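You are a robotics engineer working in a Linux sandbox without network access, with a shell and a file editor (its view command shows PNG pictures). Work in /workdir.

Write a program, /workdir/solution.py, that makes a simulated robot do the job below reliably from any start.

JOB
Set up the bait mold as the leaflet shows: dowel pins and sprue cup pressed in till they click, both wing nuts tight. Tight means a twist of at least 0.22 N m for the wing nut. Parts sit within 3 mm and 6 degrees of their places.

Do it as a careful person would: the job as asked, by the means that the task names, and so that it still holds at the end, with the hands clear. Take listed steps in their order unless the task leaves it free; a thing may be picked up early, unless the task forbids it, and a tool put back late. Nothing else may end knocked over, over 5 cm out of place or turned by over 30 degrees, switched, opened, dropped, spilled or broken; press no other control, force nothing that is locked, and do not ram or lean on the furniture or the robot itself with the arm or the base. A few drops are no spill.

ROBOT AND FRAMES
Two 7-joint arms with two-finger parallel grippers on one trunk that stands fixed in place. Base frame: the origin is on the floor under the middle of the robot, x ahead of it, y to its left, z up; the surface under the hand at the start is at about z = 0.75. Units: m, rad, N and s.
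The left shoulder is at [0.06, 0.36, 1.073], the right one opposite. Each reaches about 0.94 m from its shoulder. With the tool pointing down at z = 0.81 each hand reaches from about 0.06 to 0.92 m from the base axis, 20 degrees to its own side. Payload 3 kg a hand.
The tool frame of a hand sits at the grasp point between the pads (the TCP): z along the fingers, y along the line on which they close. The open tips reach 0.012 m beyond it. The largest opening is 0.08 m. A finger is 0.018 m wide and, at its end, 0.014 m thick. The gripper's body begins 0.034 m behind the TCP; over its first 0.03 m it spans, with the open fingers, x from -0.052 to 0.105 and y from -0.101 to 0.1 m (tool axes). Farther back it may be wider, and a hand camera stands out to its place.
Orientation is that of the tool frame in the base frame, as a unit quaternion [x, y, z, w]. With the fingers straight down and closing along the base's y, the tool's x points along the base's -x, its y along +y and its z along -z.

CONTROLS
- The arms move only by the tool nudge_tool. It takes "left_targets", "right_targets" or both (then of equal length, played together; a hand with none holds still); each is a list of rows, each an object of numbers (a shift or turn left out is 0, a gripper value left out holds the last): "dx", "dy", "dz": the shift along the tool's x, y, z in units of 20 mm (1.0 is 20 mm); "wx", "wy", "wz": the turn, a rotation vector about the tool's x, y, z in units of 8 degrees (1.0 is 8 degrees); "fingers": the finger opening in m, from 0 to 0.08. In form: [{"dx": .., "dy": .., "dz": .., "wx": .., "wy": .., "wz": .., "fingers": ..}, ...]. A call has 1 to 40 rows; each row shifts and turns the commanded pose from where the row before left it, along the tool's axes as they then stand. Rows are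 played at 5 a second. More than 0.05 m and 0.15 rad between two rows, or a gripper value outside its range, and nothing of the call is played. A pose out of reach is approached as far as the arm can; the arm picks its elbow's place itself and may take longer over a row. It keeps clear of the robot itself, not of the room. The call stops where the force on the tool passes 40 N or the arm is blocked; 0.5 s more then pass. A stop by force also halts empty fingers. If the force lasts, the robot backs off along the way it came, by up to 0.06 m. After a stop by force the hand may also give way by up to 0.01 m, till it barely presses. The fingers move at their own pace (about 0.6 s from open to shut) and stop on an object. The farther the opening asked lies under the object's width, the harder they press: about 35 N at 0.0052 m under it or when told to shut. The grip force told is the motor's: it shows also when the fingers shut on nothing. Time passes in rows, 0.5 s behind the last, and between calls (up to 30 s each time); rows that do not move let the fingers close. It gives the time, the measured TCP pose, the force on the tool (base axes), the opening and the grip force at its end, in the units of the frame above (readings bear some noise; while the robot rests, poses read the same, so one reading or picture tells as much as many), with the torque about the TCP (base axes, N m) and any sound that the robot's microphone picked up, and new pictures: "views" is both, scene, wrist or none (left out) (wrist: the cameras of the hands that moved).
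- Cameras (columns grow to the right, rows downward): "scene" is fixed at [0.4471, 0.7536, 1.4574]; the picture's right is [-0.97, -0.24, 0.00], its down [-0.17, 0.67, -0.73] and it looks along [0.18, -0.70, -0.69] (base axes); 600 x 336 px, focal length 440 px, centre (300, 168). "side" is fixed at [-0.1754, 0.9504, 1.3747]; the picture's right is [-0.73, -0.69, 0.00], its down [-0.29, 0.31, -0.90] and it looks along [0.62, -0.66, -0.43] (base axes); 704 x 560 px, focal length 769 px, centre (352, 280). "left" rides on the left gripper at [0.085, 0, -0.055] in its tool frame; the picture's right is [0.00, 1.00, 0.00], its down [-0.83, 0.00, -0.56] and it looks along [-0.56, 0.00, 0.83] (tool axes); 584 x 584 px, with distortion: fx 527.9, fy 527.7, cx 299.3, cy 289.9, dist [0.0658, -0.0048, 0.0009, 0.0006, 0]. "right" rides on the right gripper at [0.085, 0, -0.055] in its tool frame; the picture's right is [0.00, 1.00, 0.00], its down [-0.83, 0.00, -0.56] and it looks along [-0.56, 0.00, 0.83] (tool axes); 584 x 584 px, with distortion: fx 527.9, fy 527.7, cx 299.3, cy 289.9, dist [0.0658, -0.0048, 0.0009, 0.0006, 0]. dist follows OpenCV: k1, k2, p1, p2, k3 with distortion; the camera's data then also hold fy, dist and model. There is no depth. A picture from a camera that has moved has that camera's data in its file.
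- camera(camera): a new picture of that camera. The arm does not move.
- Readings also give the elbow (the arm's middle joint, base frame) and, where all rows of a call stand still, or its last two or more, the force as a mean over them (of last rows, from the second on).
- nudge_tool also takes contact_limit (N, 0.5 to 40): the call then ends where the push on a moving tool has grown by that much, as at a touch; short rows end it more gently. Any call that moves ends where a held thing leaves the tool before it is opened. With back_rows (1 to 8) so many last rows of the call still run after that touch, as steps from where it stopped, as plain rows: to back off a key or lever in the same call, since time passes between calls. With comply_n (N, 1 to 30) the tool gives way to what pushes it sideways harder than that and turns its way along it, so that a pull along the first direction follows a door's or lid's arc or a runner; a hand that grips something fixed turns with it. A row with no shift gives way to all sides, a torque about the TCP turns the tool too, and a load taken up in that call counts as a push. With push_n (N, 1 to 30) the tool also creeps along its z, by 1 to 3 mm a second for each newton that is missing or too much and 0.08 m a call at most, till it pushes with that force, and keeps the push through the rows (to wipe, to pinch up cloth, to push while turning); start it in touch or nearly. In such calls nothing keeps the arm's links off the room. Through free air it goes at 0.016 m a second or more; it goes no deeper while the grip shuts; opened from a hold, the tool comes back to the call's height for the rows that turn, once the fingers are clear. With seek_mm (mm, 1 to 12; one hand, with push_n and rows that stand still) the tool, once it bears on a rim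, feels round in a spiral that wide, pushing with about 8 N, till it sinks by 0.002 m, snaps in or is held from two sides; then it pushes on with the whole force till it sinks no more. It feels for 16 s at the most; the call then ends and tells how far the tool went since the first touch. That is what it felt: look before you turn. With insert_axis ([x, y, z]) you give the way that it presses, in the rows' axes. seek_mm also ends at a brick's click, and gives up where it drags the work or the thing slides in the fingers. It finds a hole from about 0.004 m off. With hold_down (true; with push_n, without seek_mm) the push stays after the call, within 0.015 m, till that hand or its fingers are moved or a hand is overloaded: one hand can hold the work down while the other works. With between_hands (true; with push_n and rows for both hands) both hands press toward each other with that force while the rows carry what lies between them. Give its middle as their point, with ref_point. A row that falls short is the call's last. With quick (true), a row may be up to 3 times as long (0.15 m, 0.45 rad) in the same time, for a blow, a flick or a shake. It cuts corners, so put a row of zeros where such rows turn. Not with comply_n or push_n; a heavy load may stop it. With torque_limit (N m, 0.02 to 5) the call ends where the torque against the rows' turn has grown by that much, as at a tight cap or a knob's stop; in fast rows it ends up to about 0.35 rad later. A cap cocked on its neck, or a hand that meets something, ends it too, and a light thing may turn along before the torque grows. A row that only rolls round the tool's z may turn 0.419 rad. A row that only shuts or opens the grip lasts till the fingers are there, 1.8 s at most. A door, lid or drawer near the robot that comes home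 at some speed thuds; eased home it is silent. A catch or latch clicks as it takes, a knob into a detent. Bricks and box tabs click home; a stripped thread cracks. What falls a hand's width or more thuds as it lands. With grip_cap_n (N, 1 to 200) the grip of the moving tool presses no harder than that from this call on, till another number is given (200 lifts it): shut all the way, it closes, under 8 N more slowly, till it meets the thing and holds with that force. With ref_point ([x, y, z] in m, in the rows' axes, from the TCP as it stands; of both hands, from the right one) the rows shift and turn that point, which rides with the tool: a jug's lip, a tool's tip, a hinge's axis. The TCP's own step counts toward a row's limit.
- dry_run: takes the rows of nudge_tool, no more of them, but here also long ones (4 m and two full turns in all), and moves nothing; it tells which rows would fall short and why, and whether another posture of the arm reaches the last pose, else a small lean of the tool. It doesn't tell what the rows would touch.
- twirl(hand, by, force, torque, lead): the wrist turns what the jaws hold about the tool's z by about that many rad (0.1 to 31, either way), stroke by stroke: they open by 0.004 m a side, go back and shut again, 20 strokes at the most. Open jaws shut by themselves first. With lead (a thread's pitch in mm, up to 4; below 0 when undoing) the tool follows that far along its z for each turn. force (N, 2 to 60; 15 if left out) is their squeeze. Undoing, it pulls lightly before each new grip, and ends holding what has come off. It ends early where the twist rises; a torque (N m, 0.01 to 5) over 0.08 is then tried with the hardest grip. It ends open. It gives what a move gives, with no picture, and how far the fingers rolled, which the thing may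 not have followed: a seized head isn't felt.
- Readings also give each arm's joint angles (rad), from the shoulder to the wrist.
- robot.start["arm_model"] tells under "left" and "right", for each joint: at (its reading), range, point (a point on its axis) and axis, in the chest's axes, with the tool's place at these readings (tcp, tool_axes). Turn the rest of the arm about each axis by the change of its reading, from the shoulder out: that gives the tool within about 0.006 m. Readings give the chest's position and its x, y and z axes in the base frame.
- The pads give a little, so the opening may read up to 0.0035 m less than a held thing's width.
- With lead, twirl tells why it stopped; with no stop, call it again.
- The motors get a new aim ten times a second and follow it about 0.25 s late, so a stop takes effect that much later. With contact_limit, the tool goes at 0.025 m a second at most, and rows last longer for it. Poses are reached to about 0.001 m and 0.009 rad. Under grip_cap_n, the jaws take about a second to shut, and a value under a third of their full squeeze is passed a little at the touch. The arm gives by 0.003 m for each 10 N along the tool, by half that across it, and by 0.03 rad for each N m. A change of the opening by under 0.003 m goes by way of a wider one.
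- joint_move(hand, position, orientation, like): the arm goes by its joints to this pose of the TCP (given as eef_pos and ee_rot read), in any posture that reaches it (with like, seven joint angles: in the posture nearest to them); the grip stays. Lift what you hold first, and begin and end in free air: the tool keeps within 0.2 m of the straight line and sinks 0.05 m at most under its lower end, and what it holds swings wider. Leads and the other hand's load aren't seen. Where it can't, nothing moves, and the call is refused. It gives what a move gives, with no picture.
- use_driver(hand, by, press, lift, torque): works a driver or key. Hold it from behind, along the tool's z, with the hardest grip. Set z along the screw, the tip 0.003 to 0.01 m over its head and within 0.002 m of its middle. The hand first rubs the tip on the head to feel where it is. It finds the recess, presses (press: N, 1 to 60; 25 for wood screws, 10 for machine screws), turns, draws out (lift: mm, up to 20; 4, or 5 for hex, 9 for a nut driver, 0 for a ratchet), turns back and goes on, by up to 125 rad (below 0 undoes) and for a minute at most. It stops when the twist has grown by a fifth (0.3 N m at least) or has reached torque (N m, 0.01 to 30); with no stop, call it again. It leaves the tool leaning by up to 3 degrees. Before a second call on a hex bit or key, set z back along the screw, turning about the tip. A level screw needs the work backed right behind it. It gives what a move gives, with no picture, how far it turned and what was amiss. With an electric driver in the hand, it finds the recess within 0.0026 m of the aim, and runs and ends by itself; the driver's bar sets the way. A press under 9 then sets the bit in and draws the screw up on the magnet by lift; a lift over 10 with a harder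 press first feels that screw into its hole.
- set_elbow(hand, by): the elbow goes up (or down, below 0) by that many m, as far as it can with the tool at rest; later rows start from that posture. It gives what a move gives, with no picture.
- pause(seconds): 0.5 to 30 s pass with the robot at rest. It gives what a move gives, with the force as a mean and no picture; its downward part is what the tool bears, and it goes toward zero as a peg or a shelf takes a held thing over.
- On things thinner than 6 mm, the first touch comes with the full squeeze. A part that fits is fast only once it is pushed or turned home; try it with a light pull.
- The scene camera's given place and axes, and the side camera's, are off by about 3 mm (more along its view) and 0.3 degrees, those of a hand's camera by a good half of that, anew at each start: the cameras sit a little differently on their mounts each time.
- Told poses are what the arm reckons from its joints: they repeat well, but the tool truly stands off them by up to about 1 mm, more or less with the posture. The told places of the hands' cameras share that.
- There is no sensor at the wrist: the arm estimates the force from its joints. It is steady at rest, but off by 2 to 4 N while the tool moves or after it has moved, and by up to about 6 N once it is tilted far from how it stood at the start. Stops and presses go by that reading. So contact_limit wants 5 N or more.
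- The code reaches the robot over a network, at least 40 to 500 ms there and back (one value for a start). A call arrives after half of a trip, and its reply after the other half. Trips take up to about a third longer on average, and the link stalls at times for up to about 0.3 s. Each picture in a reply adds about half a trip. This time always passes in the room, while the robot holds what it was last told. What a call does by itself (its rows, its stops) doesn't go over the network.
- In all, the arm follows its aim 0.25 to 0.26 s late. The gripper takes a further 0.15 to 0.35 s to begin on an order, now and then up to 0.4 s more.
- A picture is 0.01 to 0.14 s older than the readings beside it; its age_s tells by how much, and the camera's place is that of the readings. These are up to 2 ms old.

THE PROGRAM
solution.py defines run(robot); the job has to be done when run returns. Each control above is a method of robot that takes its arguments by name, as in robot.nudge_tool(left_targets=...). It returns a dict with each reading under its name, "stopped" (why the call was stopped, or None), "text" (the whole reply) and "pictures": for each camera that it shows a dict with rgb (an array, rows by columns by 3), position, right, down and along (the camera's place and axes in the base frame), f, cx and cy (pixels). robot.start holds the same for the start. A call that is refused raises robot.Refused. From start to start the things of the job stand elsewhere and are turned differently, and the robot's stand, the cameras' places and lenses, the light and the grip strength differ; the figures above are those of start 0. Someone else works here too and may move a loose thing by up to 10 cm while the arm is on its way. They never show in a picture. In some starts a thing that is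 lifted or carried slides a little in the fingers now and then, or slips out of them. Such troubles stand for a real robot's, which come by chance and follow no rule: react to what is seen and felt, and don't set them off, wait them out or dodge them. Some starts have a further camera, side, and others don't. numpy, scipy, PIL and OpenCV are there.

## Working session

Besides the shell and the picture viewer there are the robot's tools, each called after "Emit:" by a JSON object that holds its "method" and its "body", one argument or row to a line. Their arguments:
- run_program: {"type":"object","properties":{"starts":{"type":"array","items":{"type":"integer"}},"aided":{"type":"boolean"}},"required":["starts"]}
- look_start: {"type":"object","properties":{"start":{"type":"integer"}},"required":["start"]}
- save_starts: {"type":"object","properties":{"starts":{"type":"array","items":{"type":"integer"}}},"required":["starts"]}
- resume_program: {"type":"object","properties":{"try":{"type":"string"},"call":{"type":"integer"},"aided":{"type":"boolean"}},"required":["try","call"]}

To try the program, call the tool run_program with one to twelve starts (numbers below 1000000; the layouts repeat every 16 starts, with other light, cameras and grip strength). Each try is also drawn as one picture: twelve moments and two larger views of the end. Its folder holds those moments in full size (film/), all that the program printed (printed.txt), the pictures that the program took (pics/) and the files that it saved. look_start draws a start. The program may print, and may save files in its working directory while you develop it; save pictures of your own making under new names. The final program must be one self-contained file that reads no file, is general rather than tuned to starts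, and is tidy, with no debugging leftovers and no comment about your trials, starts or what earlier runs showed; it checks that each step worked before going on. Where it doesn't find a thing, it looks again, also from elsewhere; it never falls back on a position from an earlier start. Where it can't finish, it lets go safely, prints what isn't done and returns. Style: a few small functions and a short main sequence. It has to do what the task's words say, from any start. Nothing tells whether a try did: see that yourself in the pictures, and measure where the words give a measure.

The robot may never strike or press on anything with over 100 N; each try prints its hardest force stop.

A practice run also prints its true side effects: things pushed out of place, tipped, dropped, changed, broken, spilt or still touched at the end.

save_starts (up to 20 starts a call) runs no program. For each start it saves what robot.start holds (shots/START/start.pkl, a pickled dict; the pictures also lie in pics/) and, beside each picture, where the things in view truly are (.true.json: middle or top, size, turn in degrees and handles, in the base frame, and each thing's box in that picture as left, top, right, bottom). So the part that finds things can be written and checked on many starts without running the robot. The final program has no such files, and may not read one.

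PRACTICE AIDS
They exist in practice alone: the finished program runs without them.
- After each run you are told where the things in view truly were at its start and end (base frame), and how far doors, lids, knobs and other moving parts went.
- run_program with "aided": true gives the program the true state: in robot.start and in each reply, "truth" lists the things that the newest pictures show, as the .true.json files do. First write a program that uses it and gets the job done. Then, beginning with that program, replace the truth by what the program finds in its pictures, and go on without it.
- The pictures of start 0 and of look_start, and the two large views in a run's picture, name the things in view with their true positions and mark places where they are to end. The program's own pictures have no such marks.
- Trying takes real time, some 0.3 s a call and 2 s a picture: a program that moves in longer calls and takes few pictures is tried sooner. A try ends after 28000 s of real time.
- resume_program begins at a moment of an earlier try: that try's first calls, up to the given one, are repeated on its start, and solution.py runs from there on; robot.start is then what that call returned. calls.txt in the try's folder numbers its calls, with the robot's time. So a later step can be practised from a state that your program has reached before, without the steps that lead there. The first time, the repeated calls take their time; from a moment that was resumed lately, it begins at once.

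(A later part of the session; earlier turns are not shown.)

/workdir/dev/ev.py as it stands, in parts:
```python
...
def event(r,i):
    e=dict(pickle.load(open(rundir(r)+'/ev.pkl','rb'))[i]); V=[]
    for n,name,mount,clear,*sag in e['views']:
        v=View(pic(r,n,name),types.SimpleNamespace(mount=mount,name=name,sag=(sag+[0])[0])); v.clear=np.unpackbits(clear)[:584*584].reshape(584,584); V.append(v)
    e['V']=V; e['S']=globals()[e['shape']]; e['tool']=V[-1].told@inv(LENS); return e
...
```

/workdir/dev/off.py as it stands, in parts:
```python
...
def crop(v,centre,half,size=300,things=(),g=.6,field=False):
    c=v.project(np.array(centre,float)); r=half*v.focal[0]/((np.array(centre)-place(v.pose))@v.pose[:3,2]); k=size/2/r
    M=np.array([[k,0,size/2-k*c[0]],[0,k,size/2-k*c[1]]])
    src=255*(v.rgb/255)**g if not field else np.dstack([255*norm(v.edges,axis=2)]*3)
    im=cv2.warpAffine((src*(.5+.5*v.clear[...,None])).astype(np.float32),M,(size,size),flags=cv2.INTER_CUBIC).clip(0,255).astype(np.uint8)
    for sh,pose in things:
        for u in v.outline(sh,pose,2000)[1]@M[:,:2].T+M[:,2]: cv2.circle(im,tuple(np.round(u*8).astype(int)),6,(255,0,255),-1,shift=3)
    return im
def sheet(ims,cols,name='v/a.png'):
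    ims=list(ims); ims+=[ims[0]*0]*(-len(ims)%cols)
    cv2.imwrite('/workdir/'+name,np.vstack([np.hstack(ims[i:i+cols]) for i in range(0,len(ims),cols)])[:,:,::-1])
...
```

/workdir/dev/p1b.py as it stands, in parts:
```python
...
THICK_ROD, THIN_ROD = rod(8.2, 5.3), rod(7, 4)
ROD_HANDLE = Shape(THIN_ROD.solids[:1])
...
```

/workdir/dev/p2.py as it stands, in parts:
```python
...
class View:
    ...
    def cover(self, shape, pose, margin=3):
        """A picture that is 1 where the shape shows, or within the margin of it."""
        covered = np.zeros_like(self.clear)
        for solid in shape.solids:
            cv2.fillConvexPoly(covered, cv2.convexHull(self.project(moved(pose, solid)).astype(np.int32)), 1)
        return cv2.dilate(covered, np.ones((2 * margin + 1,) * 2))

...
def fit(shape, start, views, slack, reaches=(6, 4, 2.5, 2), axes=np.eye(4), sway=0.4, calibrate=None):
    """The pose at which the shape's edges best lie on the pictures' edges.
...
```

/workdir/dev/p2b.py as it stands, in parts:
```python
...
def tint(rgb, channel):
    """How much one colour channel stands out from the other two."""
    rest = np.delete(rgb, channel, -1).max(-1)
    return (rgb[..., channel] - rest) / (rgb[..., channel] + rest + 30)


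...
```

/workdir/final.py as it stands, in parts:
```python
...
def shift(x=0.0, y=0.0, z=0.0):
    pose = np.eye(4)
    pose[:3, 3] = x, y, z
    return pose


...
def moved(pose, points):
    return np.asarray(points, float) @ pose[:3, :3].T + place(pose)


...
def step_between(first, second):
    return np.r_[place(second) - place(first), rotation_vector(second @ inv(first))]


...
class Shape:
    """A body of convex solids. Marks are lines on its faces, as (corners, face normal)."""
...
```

Emit:
{"method": "run_program", "body": {
  "starts": [9,0,1,8,11,12],
  "aided": true
}}

```text
start 9: the program ran to its end; ended at 500 s after 214 calls; force stops 0; side effects: none; picture: runs/015_start9/film.png
truly, at the start (base frame, m): thick core rod middle [0.588, 0.234, 0.777], turned -90.0 degrees; thin core rod middle [0.588, 0.278, 0.776], turned -90.0 degrees; thin core rod middle [0.588, 0.146, 0.776], turned -90.0 degrees; thick core rod middle [0.588, 0.19, 0.777], turned -90.0 degrees; mold top middle [0.728, 0.0, 0.786], turned -90.0 degrees; dowel pin middle [0.457, 0.015, 0.762], turned -63.0 degrees; dowel pin middle [0.589, -0.325, 0.762], turned 112.0 degrees; wing nut middle [0.581, -0.16, 0.771], turned 61.0 degrees; wing nut middle [0.685, -0.3, 0.771], turned -113.0 degrees; sprue cup middle [0.661, -0.146, 0.774], turned 144.0 degrees; bait mold middle [0.591, 0.0, 0.786], turned -90.0 degrees; mold work board middle [0.633, 0.0, 0.762], turned -90.0 degrees
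truly, at the end (base frame, m): thick core rod middle [0.588, 0.234, 0.777], turned -90.0 degrees; thin core rod middle [0.657, 0.23, 0.766], turned 30.0 degrees; thin core rod middle [0.568, -0.017, 0.786], turned -90.0 degrees; thick core rod middle [0.588, 0.19, 0.777], turned -90.0 degrees; mold top middle [0.728, 0.0, 0.786], turned -90.0 degrees; dowel pin middle [0.611, -0.08, 0.785], turned -63.0 degrees; dowel pin middle [0.611, 0.08, 0.786], turned 95.0 degrees; wing nut middle [0.581, -0.16, 0.771], turned 61.0 degrees; wing nut middle [0.685, -0.3, 0.771], turned -113.0 degrees; sprue cup middle [0.661, -0.146, 0.774], turned 144.0 degrees
left thin core rod: the thin core rod is not where it was
left thin core rod: the thin core rod is not where it was
left thin core rod: the thin core rod is not where it was
left thin core rod: the thin core rod is not where it was
left thin core rod: the thin core rod is not where it was
left thin core rod: the thin core rod is not where it was
Stopped: gave up on the left thin core rod
Not done: left thin core rod, right thick core rod, left thick core rod, mold top, right wing nut, left wing nut, sprue cup
clock 500.1 calls 214 pics 61

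start 0: the program ran to its end; ended at 993 s after 456 calls; force stops 0; side effects: none; picture: runs/015_start0/film.png
truly, at the start (base frame, m): thick core rod middle [0.588, 0.334, 0.777], turned -90.0 degrees; thin core rod middle [0.588, 0.378, 0.776], turned -90.0 degrees; thin core rod middle [0.588, 0.246, 0.776], turned -90.0 degrees; thick core rod middle [0.588, 0.29, 0.777], turned -90.0 degrees; mold top middle [0.717, 0.185, 0.784], turned -93.0 degrees; dowel pin middle [0.452, 0.081, 0.762], turned -112.0 degrees; dowel pin middle [0.5, 0.166, 0.772], turned 58.0 degrees; wing nut middle [0.642, -0.192, 0.771], turned 90.0 degrees; wing nut middle [0.476, -0.104, 0.761], turned 122.0 degrees; sprue cup middle [0.749, -0.108, 0.774], turned 132.0 degrees; bait mold middle [0.591, 0.1, 0.786], turned -90.0 degrees; mold work board middle [0.633, 0.1, 0.762], turned -90.0 degrees; leaflet middle [0.907, 0.171, 0.883], turned -92.0 degrees
truly, at the end (base frame, m): thick core rod middle [0.588, 0.334, 0.777], turned -90.0 degrees; thin core rod middle [0.582, -0.025, 0.78], turned 0.0 degrees; thin core rod middle [0.568, 0.083, 0.786], turned -90.0 degrees; thick core rod middle [0.588, 0.29, 0.777], turned -90.0 degrees; mold top middle [0.717, 0.185, 0.784], turned -93.0 degrees; dowel pin middle [0.611, 0.02, 0.785], turned -120.0 degrees; dowel pin middle [0.611, 0.18, 0.785], turned 29.0 degrees; wing nut middle [0.661, -0.139, 0.771], turned 61.0 degrees; wing nut middle [0.531, 0.245, 0.771], turned 119.0 degrees; sprue cup middle [0.749, -0.108, 0.774], turned 132.0 degrees
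left thin core rod: there is no way to take hold of the thin core rod
left thin core rod: the thin core rod is not where it was
left thin core rod: there is no way to take hold of the thin core rod
left thin core rod: there is no way to take hold of the thin core rod
left thin core rod: the wing nut slipped out of the fingers
left thin core rod: the right arm was stopped on its way
Stopped: gave up on the left thin core rod
Not done: left thin core rod, right thick core rod, left thick core rod, mold top, right wing nut, left wing nut, sprue cup
clock 993.0 calls 456 pics 124

start 1: the program ran to its end; ended at 642 s after 277 calls; force stops 0; side effects: none; picture: runs/015_start1/film.png
truly, at the start (base frame, m): thick core rod middle [0.688, 0.134, 0.777], turned -90.0 degrees; thin core rod middle [0.688, 0.178, 0.776], turned -90.0 degrees; thin core rod middle [0.688, 0.046, 0.776], turned -90.0 degrees; thick core rod middle [0.688, 0.09, 0.777], turned -90.0 degrees; mold top middle [0.828, -0.1, 0.786], turned -90.0 degrees; dowel pin middle [0.613, -0.291, 0.772], turned -112.0 degrees; dowel pin middle [0.789, -0.376, 0.772], turned 75.0 degrees; wing nut middle [0.566, -0.052, 0.757], turned 108.0 degrees; wing nut middle [0.569, -0.153, 0.761], turned 87.0 degrees; sprue cup middle [0.579, -0.083, 0.764], turned -143.0 degrees; bait mold middle [0.691, -0.1, 0.786], turned -90.0 degrees; mold work board middle [0.733, -0.1, 0.762], turned -90.0 degrees
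truly, at the end (base frame, m): thick core rod middle [0.752, 0.052, 0.774], turned 61.0 degrees; thin core rod middle [0.737, 0.114, 0.775], turned 64.0 degrees; thin core rod middle [0.668, -0.117, 0.786], turned -90.0 degrees; thick core rod middle [0.76, -0.298, 0.768], turned -44.0 degrees; mold top middle [0.828, -0.1, 0.786], turned -90.0 degrees; dowel pin middle [0.711, -0.18, 0.785], turned -161.0 degrees; dowel pin middle [0.711, -0.02, 0.785], turned 104.0 degrees; wing nut middle [0.566, -0.052, 0.757], turned 108.0 degrees; wing nut middle [0.569, -0.153, 0.761], turned 87.0 degrees; sprue cup middle [0.579, -0.083, 0.764], turned -143.0 degrees
left thin core rod: there is no way to take hold of the thin core rod
left thin core rod: the thin core rod is not where it was
left thin core rod: the thick core rod is not where it was
left thin core rod: the thick core rod is not where it was
left thin core rod: the thick core rod is not where it was
left thin core rod: the thick core rod is not where it was
Stopped: gave up on the left thin core rod
Not done: left thin core rod, right thick core rod, left thick core rod, mold top, right wing nut, left wing nut, sprue cup
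clock 641.5 calls 277 pics 79

start 8: the program ran to its end; ended at 1374 s after 560 calls; force stops 0; side effects: none; picture: runs/015_start8/film.png
truly, at the start (base frame, m): thick core rod middle [0.638, 0.334, 0.777], turned -90.0 degrees; thin core rod middle [0.638, 0.378, 0.776], turned -90.0 degrees; thin core rod middle [0.638, 0.246, 0.776], turned -90.0 degrees; thick core rod middle [0.638, 0.29, 0.777], turned -90.0 degrees; mold top middle [0.743, -0.182, 0.778], turned 11.0 degrees; dowel pin middle [0.842, 0.125, 0.755], turned 94.0 degrees; dowel pin middle [0.738, -0.109, 0.772], turned -34.0 degrees; wing nut middle [0.5, 0.075, 0.761], turned 81.0 degrees; wing nut middle [0.85, -0.056, 0.756], turned -111.0 degrees; sprue cup middle [0.723, -0.003, 0.774], turned -29.0 degrees; bait mold middle [0.641, 0.1, 0.786], turned -90.0 degrees; mold work board middle [0.683, 0.1, 0.762], turned -90.0 degrees
truly, at the end (base frame, m): thick core rod middle [0.702, -0.025, 0.768], turned -13.0 degrees; thin core rod middle [0.712, 0.239, 0.766], turned 36.0 degrees; thin core rod middle [0.618, 0.083, 0.786], turned -90.0 degrees; thick core rod middle [0.789, 0.265, 0.768], turned -45.0 degrees; mold top middle [0.743, -0.182, 0.778], turned 11.0 degrees; dowel pin middle [0.661, 0.18, 0.785], turned -124.0 degrees; dowel pin middle [0.661, 0.02, 0.785], turned -20.0 degrees; wing nut middle [0.5, 0.075, 0.761], turned 81.0 degrees; wing nut middle [0.85, -0.056, 0.756], turned -111.0 degrees; sprue cup middle [0.723, -0.003, 0.774], turned -30.0 degrees
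left dowel pin: the dowel pin is not where it was
right thin core rod: the right thin core rod does not lie in its groove
left thin core rod: there is no way to take hold of the thin core rod
left thin core rod: there is no way to take hold of the thin core rod
left thin core rod: the thin core rod is not where it was
left thin core rod: the thin core rod is not where it was
left thin core rod: the thin core rod is not where it was
left thin core rod: the thin core rod is not where it was
Stopped: gave up on the left thin core rod
Not done: left thin core rod, right thick core rod, left thick core rod, mold top, right wing nut, left wing nut, sprue cup
clock 1374.0 calls 560 pics 183

start 11: the program ran to its end; ended at 256 s after 98 calls; force stops 0; side effects: none; picture: runs/015_start11/film.png
truly, at the start (base frame, m): thick core rod middle [0.688, 0.284, 0.777], turned -90.0 degrees; thin core rod middle [0.688, 0.328, 0.776], turned -90.0 degrees; thin core rod middle [0.688, 0.196, 0.776], turned -90.0 degrees; thick core rod middle [0.688, 0.24, 0.777], turned -90.0 degrees; mold top middle [0.838, 0.208, 0.782], turned 80.0 degrees; dowel pin middle [0.887, -0.039, 0.762], turned -137.0 degrees; dowel pin middle [0.565, -0.111, 0.762], turned 125.0 degrees; wing nut middle [0.711, -0.281, 0.761], turned 8.0 degrees; wing nut middle [0.594, 0.027, 0.771], turned 154.0 degrees; sprue cup middle [0.542, -0.057, 0.764], turned 57.0 degrees; bait mold middle [0.691, 0.05, 0.786], turned -90.0 degrees; mold work board middle [0.733, 0.05, 0.762], turned -90.0 degrees
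truly, at the end (base frame, m): thick core rod middle [0.688, 0.284, 0.777], turned -90.0 degrees; thin core rod middle [0.688, 0.328, 0.776], turned -90.0 degrees; thin core rod middle [0.687, 0.196, 0.776], turned -90.0 degrees; thick core rod middle [0.688, 0.24, 0.777], turned -90.0 degrees; mold top middle [0.772, 0.193, 0.791], turned -180.0 degrees; dowel pin middle [0.887, -0.039, 0.762], turned -137.0 degrees; dowel pin middle [0.711, -0.03, 0.785], turned 131.0 degrees; wing nut middle [0.711, -0.281, 0.761], turned 8.0 degrees; wing nut middle [0.594, 0.027, 0.771], turned 154.0 degrees; sprue cup middle [0.542, -0.057, 0.764], turned 57.0 degrees
left dowel pin: the mold top is not where it was
left dowel pin: the mold top is not where it was
left dowel pin: the mold top is not where it was
left dowel pin: the mold top is not where it was
left dowel pin: the mold top is not where it was
left dowel pin: the mold top is not where it was
Stopped: gave up on the left dowel pin
Not done: left dowel pin, right thin core rod, left thin core rod, right thick core rod, left thick core rod, mold top, right wing nut, left wing nut, sprue cup
clock 255.5 calls 98 pics 39

start 12: the program ran to its end; ended at 1257 s after 485 calls; force stops 0; side effects: none; picture: runs/015_start12/film.png
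truly, at the start (base frame, m): thick core rod middle [0.638, 0.284, 0.777], turned -90.0 degrees; thin core rod middle [0.638, 0.328, 0.776], turned -90.0 degrees; thin core rod middle [0.638, 0.196, 0.776], turned -90.0 degrees; thick core rod middle [0.638, 0.24, 0.777], turned -90.0 degrees; mold top middle [0.804, 0.137, 0.781], turned -90.0 degrees; dowel pin middle [0.786, -0.11, 0.772], turned 120.0 degrees; dowel pin middle [0.514, 0.118, 0.762], turned -51.0 degrees; wing nut middle [0.817, -0.167, 0.771], turned 42.0 degrees; wing nut middle [0.525, 0.005, 0.763], turned -166.0 degrees; sprue cup middle [0.517, -0.101, 0.764], turned 167.0 degrees; bait mold middle [0.641, 0.05, 0.786], turned -90.0 degrees; mold work board middle [0.683, 0.05, 0.762], turned -90.0 degrees
truly, at the end (base frame, m): thick core rod middle [0.638, 0.284, 0.777], turned -90.0 degrees; thin core rod middle [0.701, 0.184, 0.773], turned 59.0 degrees; thin core rod middle [0.618, 0.033, 0.786], turned -90.0 degrees; thick core rod middle [0.638, 0.24, 0.777], turned -90.0 degrees; mold top middle [0.783, 0.174, 0.785], turned -133.0 degrees; dowel pin middle [0.661, -0.03, 0.785], turned 149.0 degrees; dowel pin middle [0.661, 0.13, 0.785], turned -63.0 degrees; wing nut middle [0.817, -0.167, 0.771], turned 42.0 degrees; wing nut middle [0.524, 0.005, 0.763], turned -166.0 degrees; sprue cup middle [0.517, -0.101, 0.764], turned 167.0 degrees
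left thin core rod: there is no way to take hold of the thin core rod
left thin core rod: there is no way to take hold of the thin core rod
left thin core rod: there is no way to take hold of the thin core rod
left thin core rod: no thin core rod is to be found
left thin core rod: no thin core rod is to be found
left thin core rod: no thin core rod is to be found
Stopped: gave up on the left thin core rod
Not done: left thin core rod, right thick core rod, left thick core rod, mold top, right wing nut, left wing nut, sprue cup
clock 1256.5 calls 485 pics 179
```

```bash
cd /workdir; cut -c1-200 runs/015_start11/log.txt | sed -n '5,52p'; echo; grep -A22 -m1 "== left thin" runs/015_start9/log.txt | cut -c1-200
```

```text
  68.9 c19   search 
        thick core rod m163/0.51 [658.3 281.4 778.5] t1 y-0
        thick core rod m139/0.50 [658.3 237.5 778.5] t1 y-0
        thin core rod m125/0.35 [658.2 193.4 775.6] t0 y-0
        thin core rod m102/0.45 [658.3 325.6 776.7] t0 y-0
        mold top m1634/0.69 [837.  205.1 765.2] t3 y170
        wing nut m467/0.57 [593.4  26.4 760.1] t0 y154
        sprue cup m416/0.75 [541.5 -57.5 749.7] t1 y-2
        wing nut m282/0.56 [ 711.3 -280.4  749.8] t0 y8
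        dowel pin m279/0.67 [ 564.8 -110.4  762.4] t0 y-1
        dowel pin m145/0.65 [886.2 -38.9 762.4] t0 y-2 (48s)
  68.9 c19   explore board [687.5  49.4 786.1] t0 y0 leaflet [959.5  10.  751.2] t0 y9 (55s)
  68.9 c19   ===== right dowel pin
 108.3 c21   second_thoughts dowel pin 1v e4 m68/0.49 [ 565.4 -110.7  762.3] t0 y-3 d[ 0.6 -0.2 -0.  -0.1  0.4 -2.9] vs el pin [0.4 0.3 0.3] t0 
 108.3 c23   choose dowel pin -> right gap 8 open 26 pick lean 0 head 42; put lean 0 head 45 goal [710.  -32.6 790.6] t0 y-0 
 112.9 c24   refine e5 m119/0.61 [ 565.3 -110.7  762.3] t0 y-3 d[-0.1 -0.   0.   0.  -0.1 -0.1] vs el pin [0.3 0.3 0.3] t0
 117.3 c27       r {'contact_limit': 6} z777.3 F [-0.4, 2.9, 1.0] Tz 0.01 gap 0.0261  
 119.8 c29   pick_up gap 8.8 
 122.8 c30   measure_mold e6 m817/0.56 [687.7  50.2 786.6] t0 y-0 d[0.6 2.8 0.5 0.  0.2 0.1] vs t mold [-3.3  0.2  4.1] t0 
 122.8 c30   measure_load e7 m54/0.59 [710.4 -32.3 813.7] t1 y-0 d[ 0.3  0.4 -0.2  0.4 -0.4 -0. ] vs el pin [ 0.4  0.7 -0.3] t0 held [-0.6  0.1 14.9] steady m54/0.59 slid m66/0.65 
 124.6 c32   line_up level 806.3 off [ 0.2 -0.2 -0.2 -0.1 -0.2 -0.2] 
 127.1 c33       r {'contact_limit': 7} z806.9 F [1.4, 4.7, 3.9] Tz 0.21 gap 0.0088  
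 131.7 c36   measure_mold e8 m922/0.59 [687.9  50.3 786.6] t0 y0 d[ 0.1  0.1 -0.   0.1  0.2  0.1] vs t mold [-3.1  0.3  4.1] t0 
 138.9 c40       r {'contact_limit': 15} z810.0 F [1.4, 2.4, 3.2] Tz -0.06 gap 0.0 snap stopped in row 18 (right hand): the force on the tool changed by as mu
 140.2 c41   ===== left dowel pin
 143.6 c42   second_thoughts dowel pin 1v e9 m81/0.62 [886.6 -38.5 762.4] t0 y-1 d[ 0.4  0.4  0.1  0.  -0.2 -1. ] vs el pin [-0.4  0.5  0.4] t0 
 143.6 c42   choose dowel pin -> None 
 143.6 c42   choose dowel pin -> None 
 150.9 c45   choose mold top -> left gap 50 open 68 pick lean 11 head -10; put lean 10 head -15 goal [779.5 163.4 759.8] t0 y165 
 156.4 c46   refine e10 m277/0.60 [837.4 204.6 765.1] t2 y170 d[ 0.4 -0.5 -0.   0.3  0.4  0.1] vs ld top [-0.5 -2.6  0.8] t2
 160.8 c49       l {'contact_limit': 6} z794.0 F [1.5, -0.8, 0.8] Tz -0.12 gap 0.068  
 163.6 c51   pick_up gap 51.9 
 166.1 c52   measure_load e11 m160/0.63 [781.5 162.9 779.2] t1 y165 d[ 0.9 -0.1 -0.4 -0.5 -0.6 -0.2] vs ld top [ 0.2 -2.8 -0.2] t1 held [11.9  0.2 27.9] steady m-9/0.63 slid m160/0.63 
 168.6 c53       l {'contact_limit': 5} z799.5 F [0.9, -1.9, -1.1] Tz 0.03 gap 0.0519  stopped in row 9 (left hand): the force on the tool changed by as much
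 174.0 c56   second_thoughts dowel pin 1v e12 m70/0.58 [885.4 -41.5 762.4] t0 y0 d[ 1.3 -0.5  0.1 -0.  -0.2  0. ] vs el pin [-1.6 -2.5  0.4] t0 
 174.0 c56   choose dowel pin -> None 
 174.0 c56   choose dowel pin -> None 
 174.0 c58   choose mold top -> left gap 14 open 32 pick lean 1 head -105; put lean 0 head -0 goal [771.5 191.4 759.8] t0 y-90 
 181.5 c59   refine e13 m289/0.48 [782.7 164.7 770.2] t1 y164 d[ 0.3  1.7  0.  -0.4  0.5 -0.4] vs ld top [ 0.7 -1.9  3.9] t4
 189.9 c67       l {'contact_limit': 6} z798.1 F [1.8, -1.6, 1.3] Tz -0.06 gap 0.0319  
 192.5 c69   pick_up gap 13.9 
 197.1 c70   measure_load e14 m149/0.48 [768.3 192.1 779.4] t3 y-90 d[-2.6  0.4 -1.8  0.7  2.9  0.4] vs ld top [-2.8 -1.1  2. ] t4 held [ 2.6 -7.6 29.9] steady m-27/0.38 slid m149/0.48 
 198.8 c71       l {'contact_limit': 5} z806.0 F [3.2, -0.5, -3.7] Tz -0.07 gap 0.0139  stopped in row 5 (left hand): the force on the tool changed by as much
 204.4 c74   second_thoughts dowel pin 1v e15 m72/0.58 [885.9 -41.5 762.4] t0 y-1 d[ 0.6  0.   0.1 -0.1 -0.2 -0.6] vs el pin [-1.1 -2.5  0.4] t0 
 204.4 c74   choose dowel pin -> None 
 204.4 c74   choose dowel pin -> None 
 204.4 c76   choose mold top -> left gap 14 open 32 pick lean 2 head 0; put lean 5 head -0 goal [779.5 163.4 759.8] t0 y-90 
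 209.6 c77   refine e16 m97/0.39 [761.  191.  776.2] t4 y-91 d[-7.4 -1.3 -0.1 -0.7  0.7 -1.1] vs ld top [-9.8 -2.   2.8] t8

 249.2 c95   ===== left thin core rod
 256.3 c96   second_thoughts thin core rod 1v e20 m178/0.59 [560.1 279.5 773.4] t24 y-0 d[ 1.1  0.2 -2.1 -0.3 -1.1 -0.1] vs re rod [ 1.1  1.3 -1.9] t0 
 260.9 c97   second_thoughts thin core rod 2v e21 m282/0.51 [559.  278.9 775.3] t0 y0 d[ 0.5 -0.4 -0.2 -0.1 -0.3  0.1] vs re rod [-0.   1.  -0.5] t0 
 267.3 c98   second_thoughts thin core rod 3v e22 m394/0.50 [558.8 279.4 775.4] t0 y-0 d[ 0.3  0.  -0.1 -0.1 -0.2 -0.2] vs re rod [-0.2  1.3 -0.5] t0 
 267.3 c98   choose thin core rod -> None 
 267.3 c100  choose thin core rod -> left gap 14 open 23 pick lean 0 head 180; put lean 0 head -75 goal [527.4 148.4 766.8] t0 y105 
 277.0 c101  refine e23 m287/0.60 [559.  279.1 775.4] t0 y0 d[ 0.2 -0.3  0.  -0.  -0.   0.3] vs re rod [ 0.   1.1 -0.5] t0
 281.2 c103      l {'contact_limit': 6} z780.7 F [0.7, -1.0, 1.3] Tz 0.13 gap 0.0225  
 284.1 c105  pick_up gap 13.5 
 288.9 c106  measure_load e24 m313/0.65 [526.9 149.  787.5] t0 y105 d[-0.1  0.3  0.7 -0.2 -0.1 -0. ] vs re rod [-0.4  1.1  0.4] t0 held [2.6 0.  5.2] steady m313/0.65 slid m318/0.66 
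 292.9 c107      l {'contact_limit': 5} z772.1 F [-0.4, -1.1, 0.5] Tz 0.01 gap 0.0135  stopped in row 15 (left hand): the force on the tool changed by as muc
 300.1 c110  second_thoughts thin core rod 1v e25 m66/0.38 [525.3 148.7 766.7] t0 y106 d[ 0.3  0.1 -0.1 -0.4 -0.1  1.5] vs re rod [-2.9  0.5 -0.5] t4 
 300.1 c110  choose thin core rod -> None 
 300.1 c112  choose thin core rod -> left gap 14 open 32 pick lean 0 head -74; put lean 0 head -60 goal [671.4 206.4 766.8] t0 y120 
 305.4 c113  refine e26 m117/0.40 [527.2 148.6 766.7] t0 y105 d[ 1.8 -0.1  0.  -0.1 -0.  -1.6] vs re rod [-0.3  0.6 -0.5] t4
 310.4 c116      l {'contact_limit': 6} z772.1 F [-0.3, -1.7, -0.4] Tz 0.12 gap 0.0315  
 313.0 c118  pick_up gap 13.3 
 316.1 c119  measure_load e27 m346/0.64 [671.  206.8 787.7] t2 y119 d[-0.4  0.7  0.8 -1.3 -0.7 -0.4] vs re rod [-0.3  2.   0.9] t3 held [ 3.1 -0.   5.2] steady m346/0.64 slid m372/0.64 
 320.5 c120      l {'contact_limit': 5} z772.5 F [-1.8, -1.4, 0.6] Tz 0.04 gap 0.0133  stopped in row 15 (left hand): the force on the tool changed by as muc
 327.0 c123  second_thoughts thin core rod 1v e28 m64/0.32 [671.8 207.9 766.8] t0 y124 d[ 1.1  0.6 -0.  -0.  -0.  -0.6] vs re rod [-1.6  0.9  0.8] t4 
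 327.0 c123  choose thin core rod -> None 
 327.0 c125  choose thin core rod -> left gap 14 open 32 pick lean 0 head -56; put lean 0 head -75 goal [527.4 148.4 766.8] t0 y105 
 331.7 c126  refine e29 m5/0.21 [671.  207.3 766.9] t0 y124 d[-0.8 -0.6  0.  -0.1 -0.1 -0.6] vs re rod [-2.2  0.4  0.8] t4
```

```bash
cd /workdir; grep -B9 "TROUBLE the wing nut slipped\|TROUBLE the right arm was" runs/015_start0/log.txt | cut -c1-260; echo; grep -A32 -m1 "== left dowel" runs/015_start8/log.txt | cut -c1-200;  grep -h "handle" runs/015_start*/log.txt | cut -c1-200; grep -c . runs/015_start12/log.txt
```

```text
 964.9 c439  TROUBLE there is no way to take hold of the thin core rod
 964.9 c439  ===== left thin core rod
 968.5 c440  second_thoughts thin core rod 1v e111 m256/0.68 [582.5 -51.5 768.9] t23 y90 d[ 2.6  0.1 -0.3 -4.   0.1  0.6] vs re rod [ 0.4  0.8 -1.2] t19 
 973.0 c441  second_thoughts thin core rod 2v e112 m363/0.61 [582.3 -51.1 768.3] t30 y90 d[ 3.7 -0.5 -0.2 -3.5 -1.2  2.8] vs re rod [ 0.4  1.2 -2.1] t19 
 973.0 c441  choose thin core rod -> None 
 973.0 c441  choose thin core rod -> None 
 973.0 c443  choose wing nut -> right gap 14 open 32 pick lean 0 head 60; put lean 0 head 75 goal [ 636.2 -119.4  758.7] t0 y75 
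 977.0 c444  refine e113 m197/0.51 [ 660.  -139.   759.7] t0 y60 d[-0.2 -0.4 -0.  -0.   0.1 -0.4] vs ng nut [-1.   0.  -0.8] t0
 985.2 c452      r {'contact_limit': 6} z774.6 F [0.4, -1.7, 0.0] Tz 0.01 gap 0.0327  
 987.6 c454  TROUBLE the wing nut slipped out of the fingers
 987.6 c454  ===== left thin core rod
 988.5 c455      r {} z804.2 F [-1.3, -0.6, -1.7] Tz 0.21 gap 0.0  stopped in row 1 (right hand): the held thing left the tool; the commanded pose is now the measured one
 988.5 c455  TROUBLE the right arm was stopped on its way

 153.0 c52   ===== left dowel pin
 157.3 c53   second_thoughts dowel pin 1v e9 m-36/0.44 [ 439.5 -424.   753.7] t90 y0 d[-0.5  0.9  0.1 -0.   0.1  0.1] vs ld top [-303.5 -242.   -24.3] t0 
 161.6 c54   second_thoughts dowel pin 2v e10 m-71/0.36 [ 439.4 -404.4  753.7] t90 y0 d[-0.6  0.6  0.1 -0.   0.1  0. ] vs ld top [-303.6 -222.4  -24.3] t0 
 175.6 c57   search  (13s)
 175.6 c57   search  (13s)
 227.4 c65   search 
        dowel pin m28/0.39 [ 435.2 -400.5  753.6] t90 y90 (16s)
 250.7 c67   second_thoughts dowel pin 1v e11 m-35/0.10 [ 435.  -397.8  753.6] t90 y28 d[-0.2  0.2  0.  -0.  -0.  -2.3] vs ld top [-308.  -215.8  -24.4] t0 
 254.9 c68   second_thoughts dowel pin 2v e12 m-79/0.37 [ 439.7 -415.9  753.6] t90 y-0 d[-0.6 -0.4 -0.  -0.1 -0.1 -0.1] vs ld top [-303.3 -233.9  -24.4] t0 
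 254.9 c68   search 
        dowel pin m52/0.45 [ 586.8 -134.4  779.6] t0 y0 (15s)
 274.5 c69   second_thoughts dowel pin 1v e13 m43/0.43 [ 578.8 -134.5  779.7] t0 y0 d[-0.5 -0.1  0.1  0.  -0.2  0.4] vs ld top [-164.2   47.5    1.7] t0 
 278.9 c70   second_thoughts dowel pin 2v e14 m67/0.39 [ 586.6 -138.1  779.4] t23 y-3 d[ 1.   0.8 -0.4 -0.9 -0.7 -3.5] vs ld top [-156.4   43.9    1.4] t0 
 284.8 c71   second_thoughts dowel pin 3v e15 m75/0.36 [ 584.1 -134.4  778.6] t23 y4 d[ 0.1  0.2 -1.5  1.   1.1  3.8] vs ld top [-158.9   47.6    0.6] t0 
 292.7 c72   second_thoughts dowel pin 4v e16 m44/0.31 [ 590.6 -136.1  778.4] t24 y-11 d[ 0.  -0.1 -1.2 -1.3 -2.9 -0.8] vs ld top [-152.4   45.9    0.4] t0 
 292.7 c74   choose dowel pin -> right gap 8 open 26 pick lean 4 head -28; put lean 20 head 45 goal [660.7 180.8 790. ] t0 y60 
 301.0 c75   refine e17 m-30/0.21 [ 590.5 -135.5  778.4] t24 y-9 d[-0.1  0.6 -0.  -0.  -0.   1.9] vs ld top [-152.5   46.5    0.4] t0
 301.0 c75   TROUBLE the dowel pin is not where it was
 301.0 c75   ===== left dowel pin
 303.8 c76   second_thoughts dowel pin 1v e18 m44/0.43 [ 578.6 -134.6  779.7] t0 y0 d[ 0.5 -1.1  0.1 -0.  -0.2  0.3] vs ld top [-164.4   47.4    1.7] t0 
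 308.2 c77   second_thoughts dowel pin 2v e19 m62/0.38 [ 586.7 -138.4  779.2] t24 y10 d[-0.2  1.3 -0.7 -0.2 -0.6 -1.4] vs ld top [-156.3   43.6    1.2] t0 
 314.2 c78   second_thoughts dowel pin 3v e20 m68/0.35 [ 585.9 -131.6  778.3] t22 y16 d[ 1.8  0.3 -1.6  2.9 -2.9 16.3] vs ld top [-157.1   50.4    0.3] t0 
 322.1 c79   second_thoughts dowel pin 4v e21 m-42/0.18 [ 588.  -137.2  771.7] t90 y9 d[-0.1 -1.2 -0.2  0.  -0.  -6.5] vs ld top [-155.    44.8   -6.3] t0 
 338.2 c82   search  (13s)
 338.2 c82   search  (15s)
 391.9 c90   search 
        dowel pin m52/0.77 [842.3 125.3 753.6] t90 y93 (16s)
 412.0 c91   second_thoughts dowel pin 1v e22 m54/0.51 [835.2 125.8 763.4] t90 y94 d[  0.4   0.5  -0.1  -0.    0.2 -11.2] vs el pin [-6.8  0.8  8.4] t90 
 416.4 c92   second_thoughts dowel pin 2v e23 m158/0.58 [844.1 125.  753.5] t91 y93 d[ 1.8 -0.3 -0.1 -0.1  1.1  3.4] vs el pin [ 2.1  0.  -1.5] t90 
 422.2 c93   second_thoughts dowel pin 3v e24 m263/0.63 [844.1 125.3 753.5] t91 y94 d[-0.8 -0.  -0.1 -0.1  1.2  3.8] vs el pin [ 2.1  0.3 -1.5] t90 
 422.2 c93   choose dowel pin -> None 
 422.2 c95   choose dowel pin -> left gap 8 open 18 pick lean 19 head 4; put lean 50 head 90 goal [730.4 214.7 771.8] t160 y180 
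 427.6 c96   refine e25 m27/0.31 [844.5 125.5 753.5] t91 y95 d[ 0.5  0.2  0.  -0.   0.1  1. ] vs el pin [ 2.5  0.5 -1.5] t90
 235.4 c103  handle e20 m37/0.36 [539.7  83.8 785.5] t0 y-0 d[ 0.8  0.2  0.   0.  -0.4  0.1] vs re rod [-28.1   0.8  -0.5] t0
 238.1 c102  handle e19 m77/0.45 [ 639.5 -117.   786.7] t0 y0 d[ 0.4  0.   0.  -0.  -0.3  0.2] vs re rod [-28.3  -0.    0.7] t0
 231.1 c82   handle e19 m56/0.40 [590.1  32.  786.5] t0 y-0 d[ 0.5 -0.   0.1  0.  -0.2 -0.2] vs re rod [-27.7  -1.    0.5] t0
 560.0 c171  handle e41 m20/0.30 [590.9  83.1 785.2] t0 y0 d[ 0.5 -0.3  0.1 -0.  -0.2  0.4] vs re rod [-27.    0.1  -0.8] t0
 599.7 c193  handle e48 m29/0.32 [591.1  83.1 785.4] t0 y-0 d[ 0.4 -0.3  0.   0.  -0.2 -0.1] vs re rod [-26.7   0.1  -0.6] t0
 249.2 c95   handle e19 m40/0.36 [539.1 -16.3 786.5] t0 y0 d[ 0.2 -0.5  0.1 -0.  -0.3  0.2] vs re rod [-28.7   0.7   0.5] t0
269
```

```bash
cd /workdir; awk '$1>427 && $1<545' runs/015_start8/log.txt | cut -c1-200; python3 dev/ev.py 15_8 22 24a 25 26 41 15_9 19 15_0 111
```

```text
 427.6 c96   refine e25 m27/0.31 [844.5 125.5 753.5] t91 y95 d[ 0.5  0.2  0.  -0.   0.1  1. ] vs el pin [ 2.5  0.5 -1.5] t90
 436.2 c104      l {'contact_limit': 6} z766.7 F [-1.7, 0.9, 0.8] Tz -0.18 gap 0.0177  
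 438.6 c106  pick_up gap 8.5 
 443.5 c107  measure_load e26 m32/0.58 [732.2 213.5 791.8] t167 y179 d[-0.   0.5 -1.8  3.2 -0.5 -0.4] vs el pin [ 1.2 -0.5 -2.2] t159 held [-0.7  0.  13.4] steady m-0/0.62 slid m32/0.58 
 447.0 c108      l {'contact_limit': 5} z782.8 F [-2.8, 0.3, 0.7] Tz 0.26 gap 0.0085  
 454.5 c111  second_thoughts dowel pin 1v e27 m56/0.46 [732.9 202.4 763.7] t90 y1 d[ 0.7  0.9  0.   0.  -0.   0.7] vs el pin [ 1.9  0.4 -1.3] t90 
 458.9 c112  second_thoughts dowel pin 2v e28 m155/0.55 [732.7 202.3 763.7] t90 y1 d[ 0.6  0.8  0.1  0.1 -0.1  0.7] vs el pin [ 1.7  0.3 -1.3] t90 
 458.9 c112  choose dowel pin -> None 
 458.9 c114  choose dowel pin -> left gap 8 open 26 pick lean 25 head -89; put lean 50 head -135 goal [694.4 -53.3 771.8] t165 y-45 
 463.4 c115  refine e29 m102/0.51 [732.7 203.9 763.7] t90 y1 d[-0.   1.6  0.  -0.1 -0.   0.1] vs el pin [ 1.7  1.9 -1.3] t90
 467.9 c118      l {'contact_limit': 6} z775.8 F [-2.1, -0.2, 1.5] Tz 0.07 gap 0.0266  
 470.9 c120  pick_up gap 8.5 
 475.4 c121  measure_load e30 m25/0.64 [695.2 -51.4 791.4] t179 y-45 d[ 0.3  0.3 -2.6  2.4 -2.3 -0. ] vs el pin [ 3.2  1.6 -0.6] t14 held [-1.3  0.  14.5] steady m-2/0.58 slid m25/0.64 
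 478.7 c122      l {'contact_limit': 5} z784.6 F [-2.0, 1.3, 2.8] Tz -0.08 gap 0.0085  
 487.6 c125  second_thoughts dowel pin 1v e31 m60/0.46 [692.3 -54.9 771.3] t1 y-0 d[-0.7 -0.8 -0.   0.1 -0.7 -0.5] vs el pin [ 2.3  0.1 -0.7] t0 
 487.6 c127  choose dowel pin -> left gap 8 open 26 pick lean 1 head -90; put lean 0 head -45 goal [660.7 180.8 790. ] t0 y45 
 493.1 c128  refine e32 m126/0.58 [692.2 -55.3 771.3] t1 y-1 d[-0.2 -0.3 -0.  -0.1  0.1 -0.3] vs el pin [ 2.2 -0.3 -0.7] t0
 498.7 c132      l {'contact_limit': 6} z787.8 F [-1.1, 0.2, 1.5] Tz 0.07 gap 0.0266  
 501.4 c134  pick_up gap 8.9 
 504.8 c135  measure_mold e33 m788/0.53 [639.8 100.8 785.3] t0 y0 d[ 2.1 -0.  -0.2  0.1  0.1  0.2] vs t mold [-1.2  0.8  2.8] t0 
 504.8 c135  measure_load e34 m54/0.57 [660.9 180.5 814. ] t1 y45 d[ 0.4 -0.1 -0.3 -0.6 -0.6  0. ] vs el pin [ 1.9 -0.5 -1. ] t0 held [-0.3  0.2 15.3] steady m54/0.57 slid m60/0.61 
 510.6 c142  line_up level 806.7 off [ 0.2 -0.7  0.5 -0.1  0.1  0.1] 
 513.0 c143      l {'contact_limit': 7} z807.6 F [-0.3, 0.5, 4.7] Tz 0.0 gap 0.0089  
 517.8 c146  measure_mold e35 m952/0.59 [639.6 100.7 785.1] t0 y0 d[-0.2 -0.  -0.2  0.1  0.  -0.1] vs t mold [-1.4  0.7  2.6] t0 
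 529.4 c155      l {'contact_limit': 15} z810.6 F [-1.2, 1.3, 1.6] Tz 0.09 gap 0.0 snap stopped in row 18 (left hand): the force on the tool changed by as muc
 530.8 c156  ===== right thin core rod
 534.1 c157  second_thoughts thin core rod 1v e36 m87/0.46 [610.7 246.2 774.6] t1 y0 d[ 0.9 -0.4 -0.1  0.  -0.6  0.4] vs re rod [ 1.7  0.4 -1.1] t0 
 534.1 c159  choose thin core rod -> left gap 14 open 23 pick lean 1 head -180; put lean 0 head -180 goal [590.3  83.7 785.1] t0 y0 
 541.7 c160  refine e37 m183/0.44 [610.5 246.2 774.6] t0 y0 d[-0.3 -0.  -0.  -0.   0.1 -0.1] vs re rod [ 1.5  0.3 -1.2] t0
```

View /workdir/v/a.png

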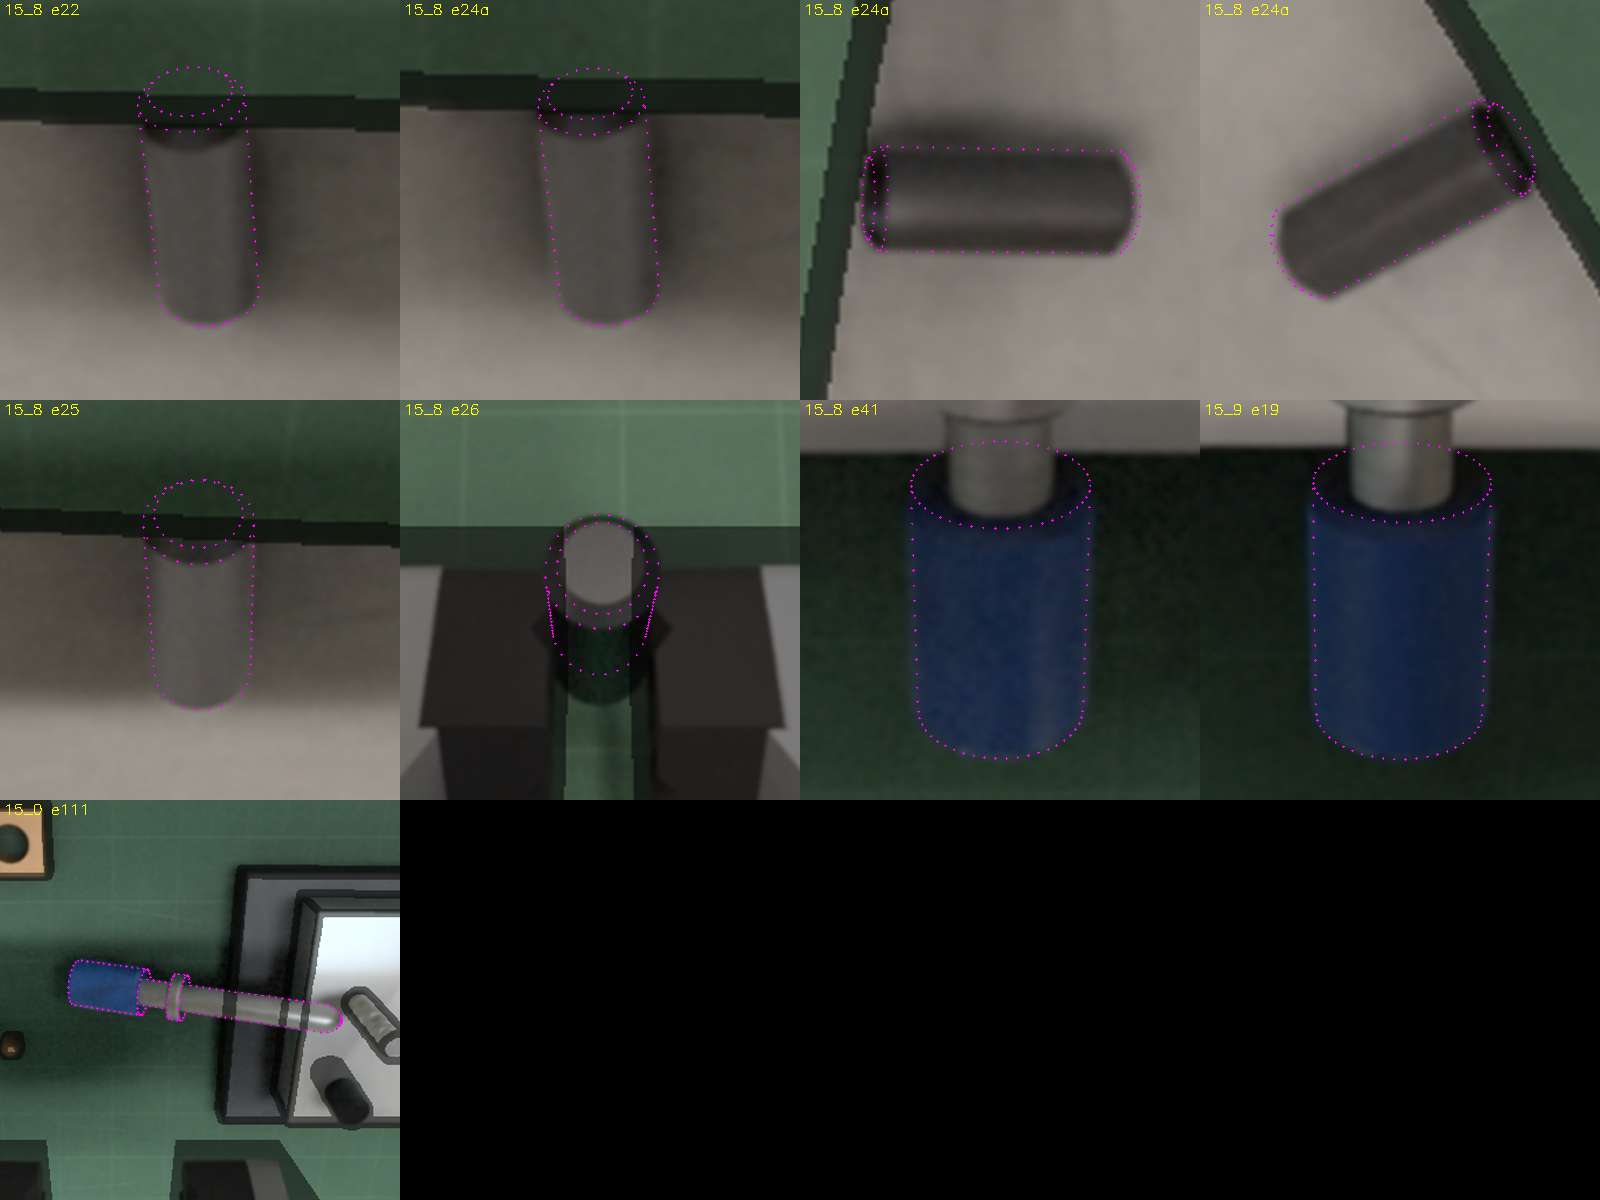

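```bash
cd /workdir; cat > dev/t7.py <<'EOF'
exec(open('dev/ev.py').read())
ims=[]
HC=Shape(THIN_ROD.solids[:2])
for r,i in (('15_0',20),('15_1',19),('15_12',19),('15_8',41),('15_8',48),('15_9',19)):
    e=event(r,i); v=e['V'][0]; out=r
    for S in (THIN_ROD,):
        for off in ((0,0,0),(2,0,2),(-2,0,2),(0,3,3),(0,34,0)):
            h=e['start']@shift(*off); m=fit(S,h,[v],(1,1,.15,.1,.2,.7),(12,5,4,3,2.5),sway=.02); out+=' | %.0f/%.2f %s'%(m.merit,m.share,np.round(step_between(h,m.pose)[:2],1))
    inside=v.cover(ROD_HANDLE,e['start'],0)>0; t=tint(v.rgb,2)
    print(out,'tint %.2f'%np.median(t[inside])); ims.append(crop(v,moved(e['start'],(28,0,0)),50,400,[(THIN_ROD,e['start'])]))
sheet(ims[:4],4)
EOF
python3 dev/t7.py
```

```text
15_0 | 245/0.52 [0.7 0.1] | 223/0.52 [-0.4  0.1] | 223/0.52 [3.6 0.1] | 90/0.30 [ 2.1 -2.9] | -32/0.17 [ 1.1 -0.1] tint 0.19
15_1 | 234/0.49 [0.4 0.1] | 190/0.46 [-0.8  0. ] | 186/0.46 [3.2 0. ] | 79/0.30 [ 1.7 -2.9] | -45/0.20 [ 0.6 -0.4] tint 0.18
15_12 | 305/0.61 [0.6 0.1] | 278/0.60 [-0.4  0.1] | 278/0.60 [3.5 0.1] | 244/0.58 [ 2. -3.] | -51/0.22 [ 0.8 -0. ] tint 0.22
15_8 | 246/0.55 [ 0.5 -0.2] | 227/0.53 [-0.5 -0.2] | 226/0.53 [ 3.5 -0.2] | 204/0.53 [ 2.  -3.2] | -54/0.14 [-1.   0.2] tint 0.20
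15_8 | 235/0.50 [ 0.4 -0.4] | 194/0.47 [-0.6 -0.4] | 197/0.48 [ 3.3 -0.4] | 178/0.47 [ 1.8 -3.3] | -75/0.13 [ 1.3 -0.2] tint 0.20
15_9 | 278/0.57 [ 0.2 -0.5] | 244/0.54 [-0.9 -0.4] | 249/0.55 [ 3.1 -0.4] | 231/0.54 [ 1.6 -3.3] | -14/0.20 [ 1.3 -0. ] tint 0.20
```

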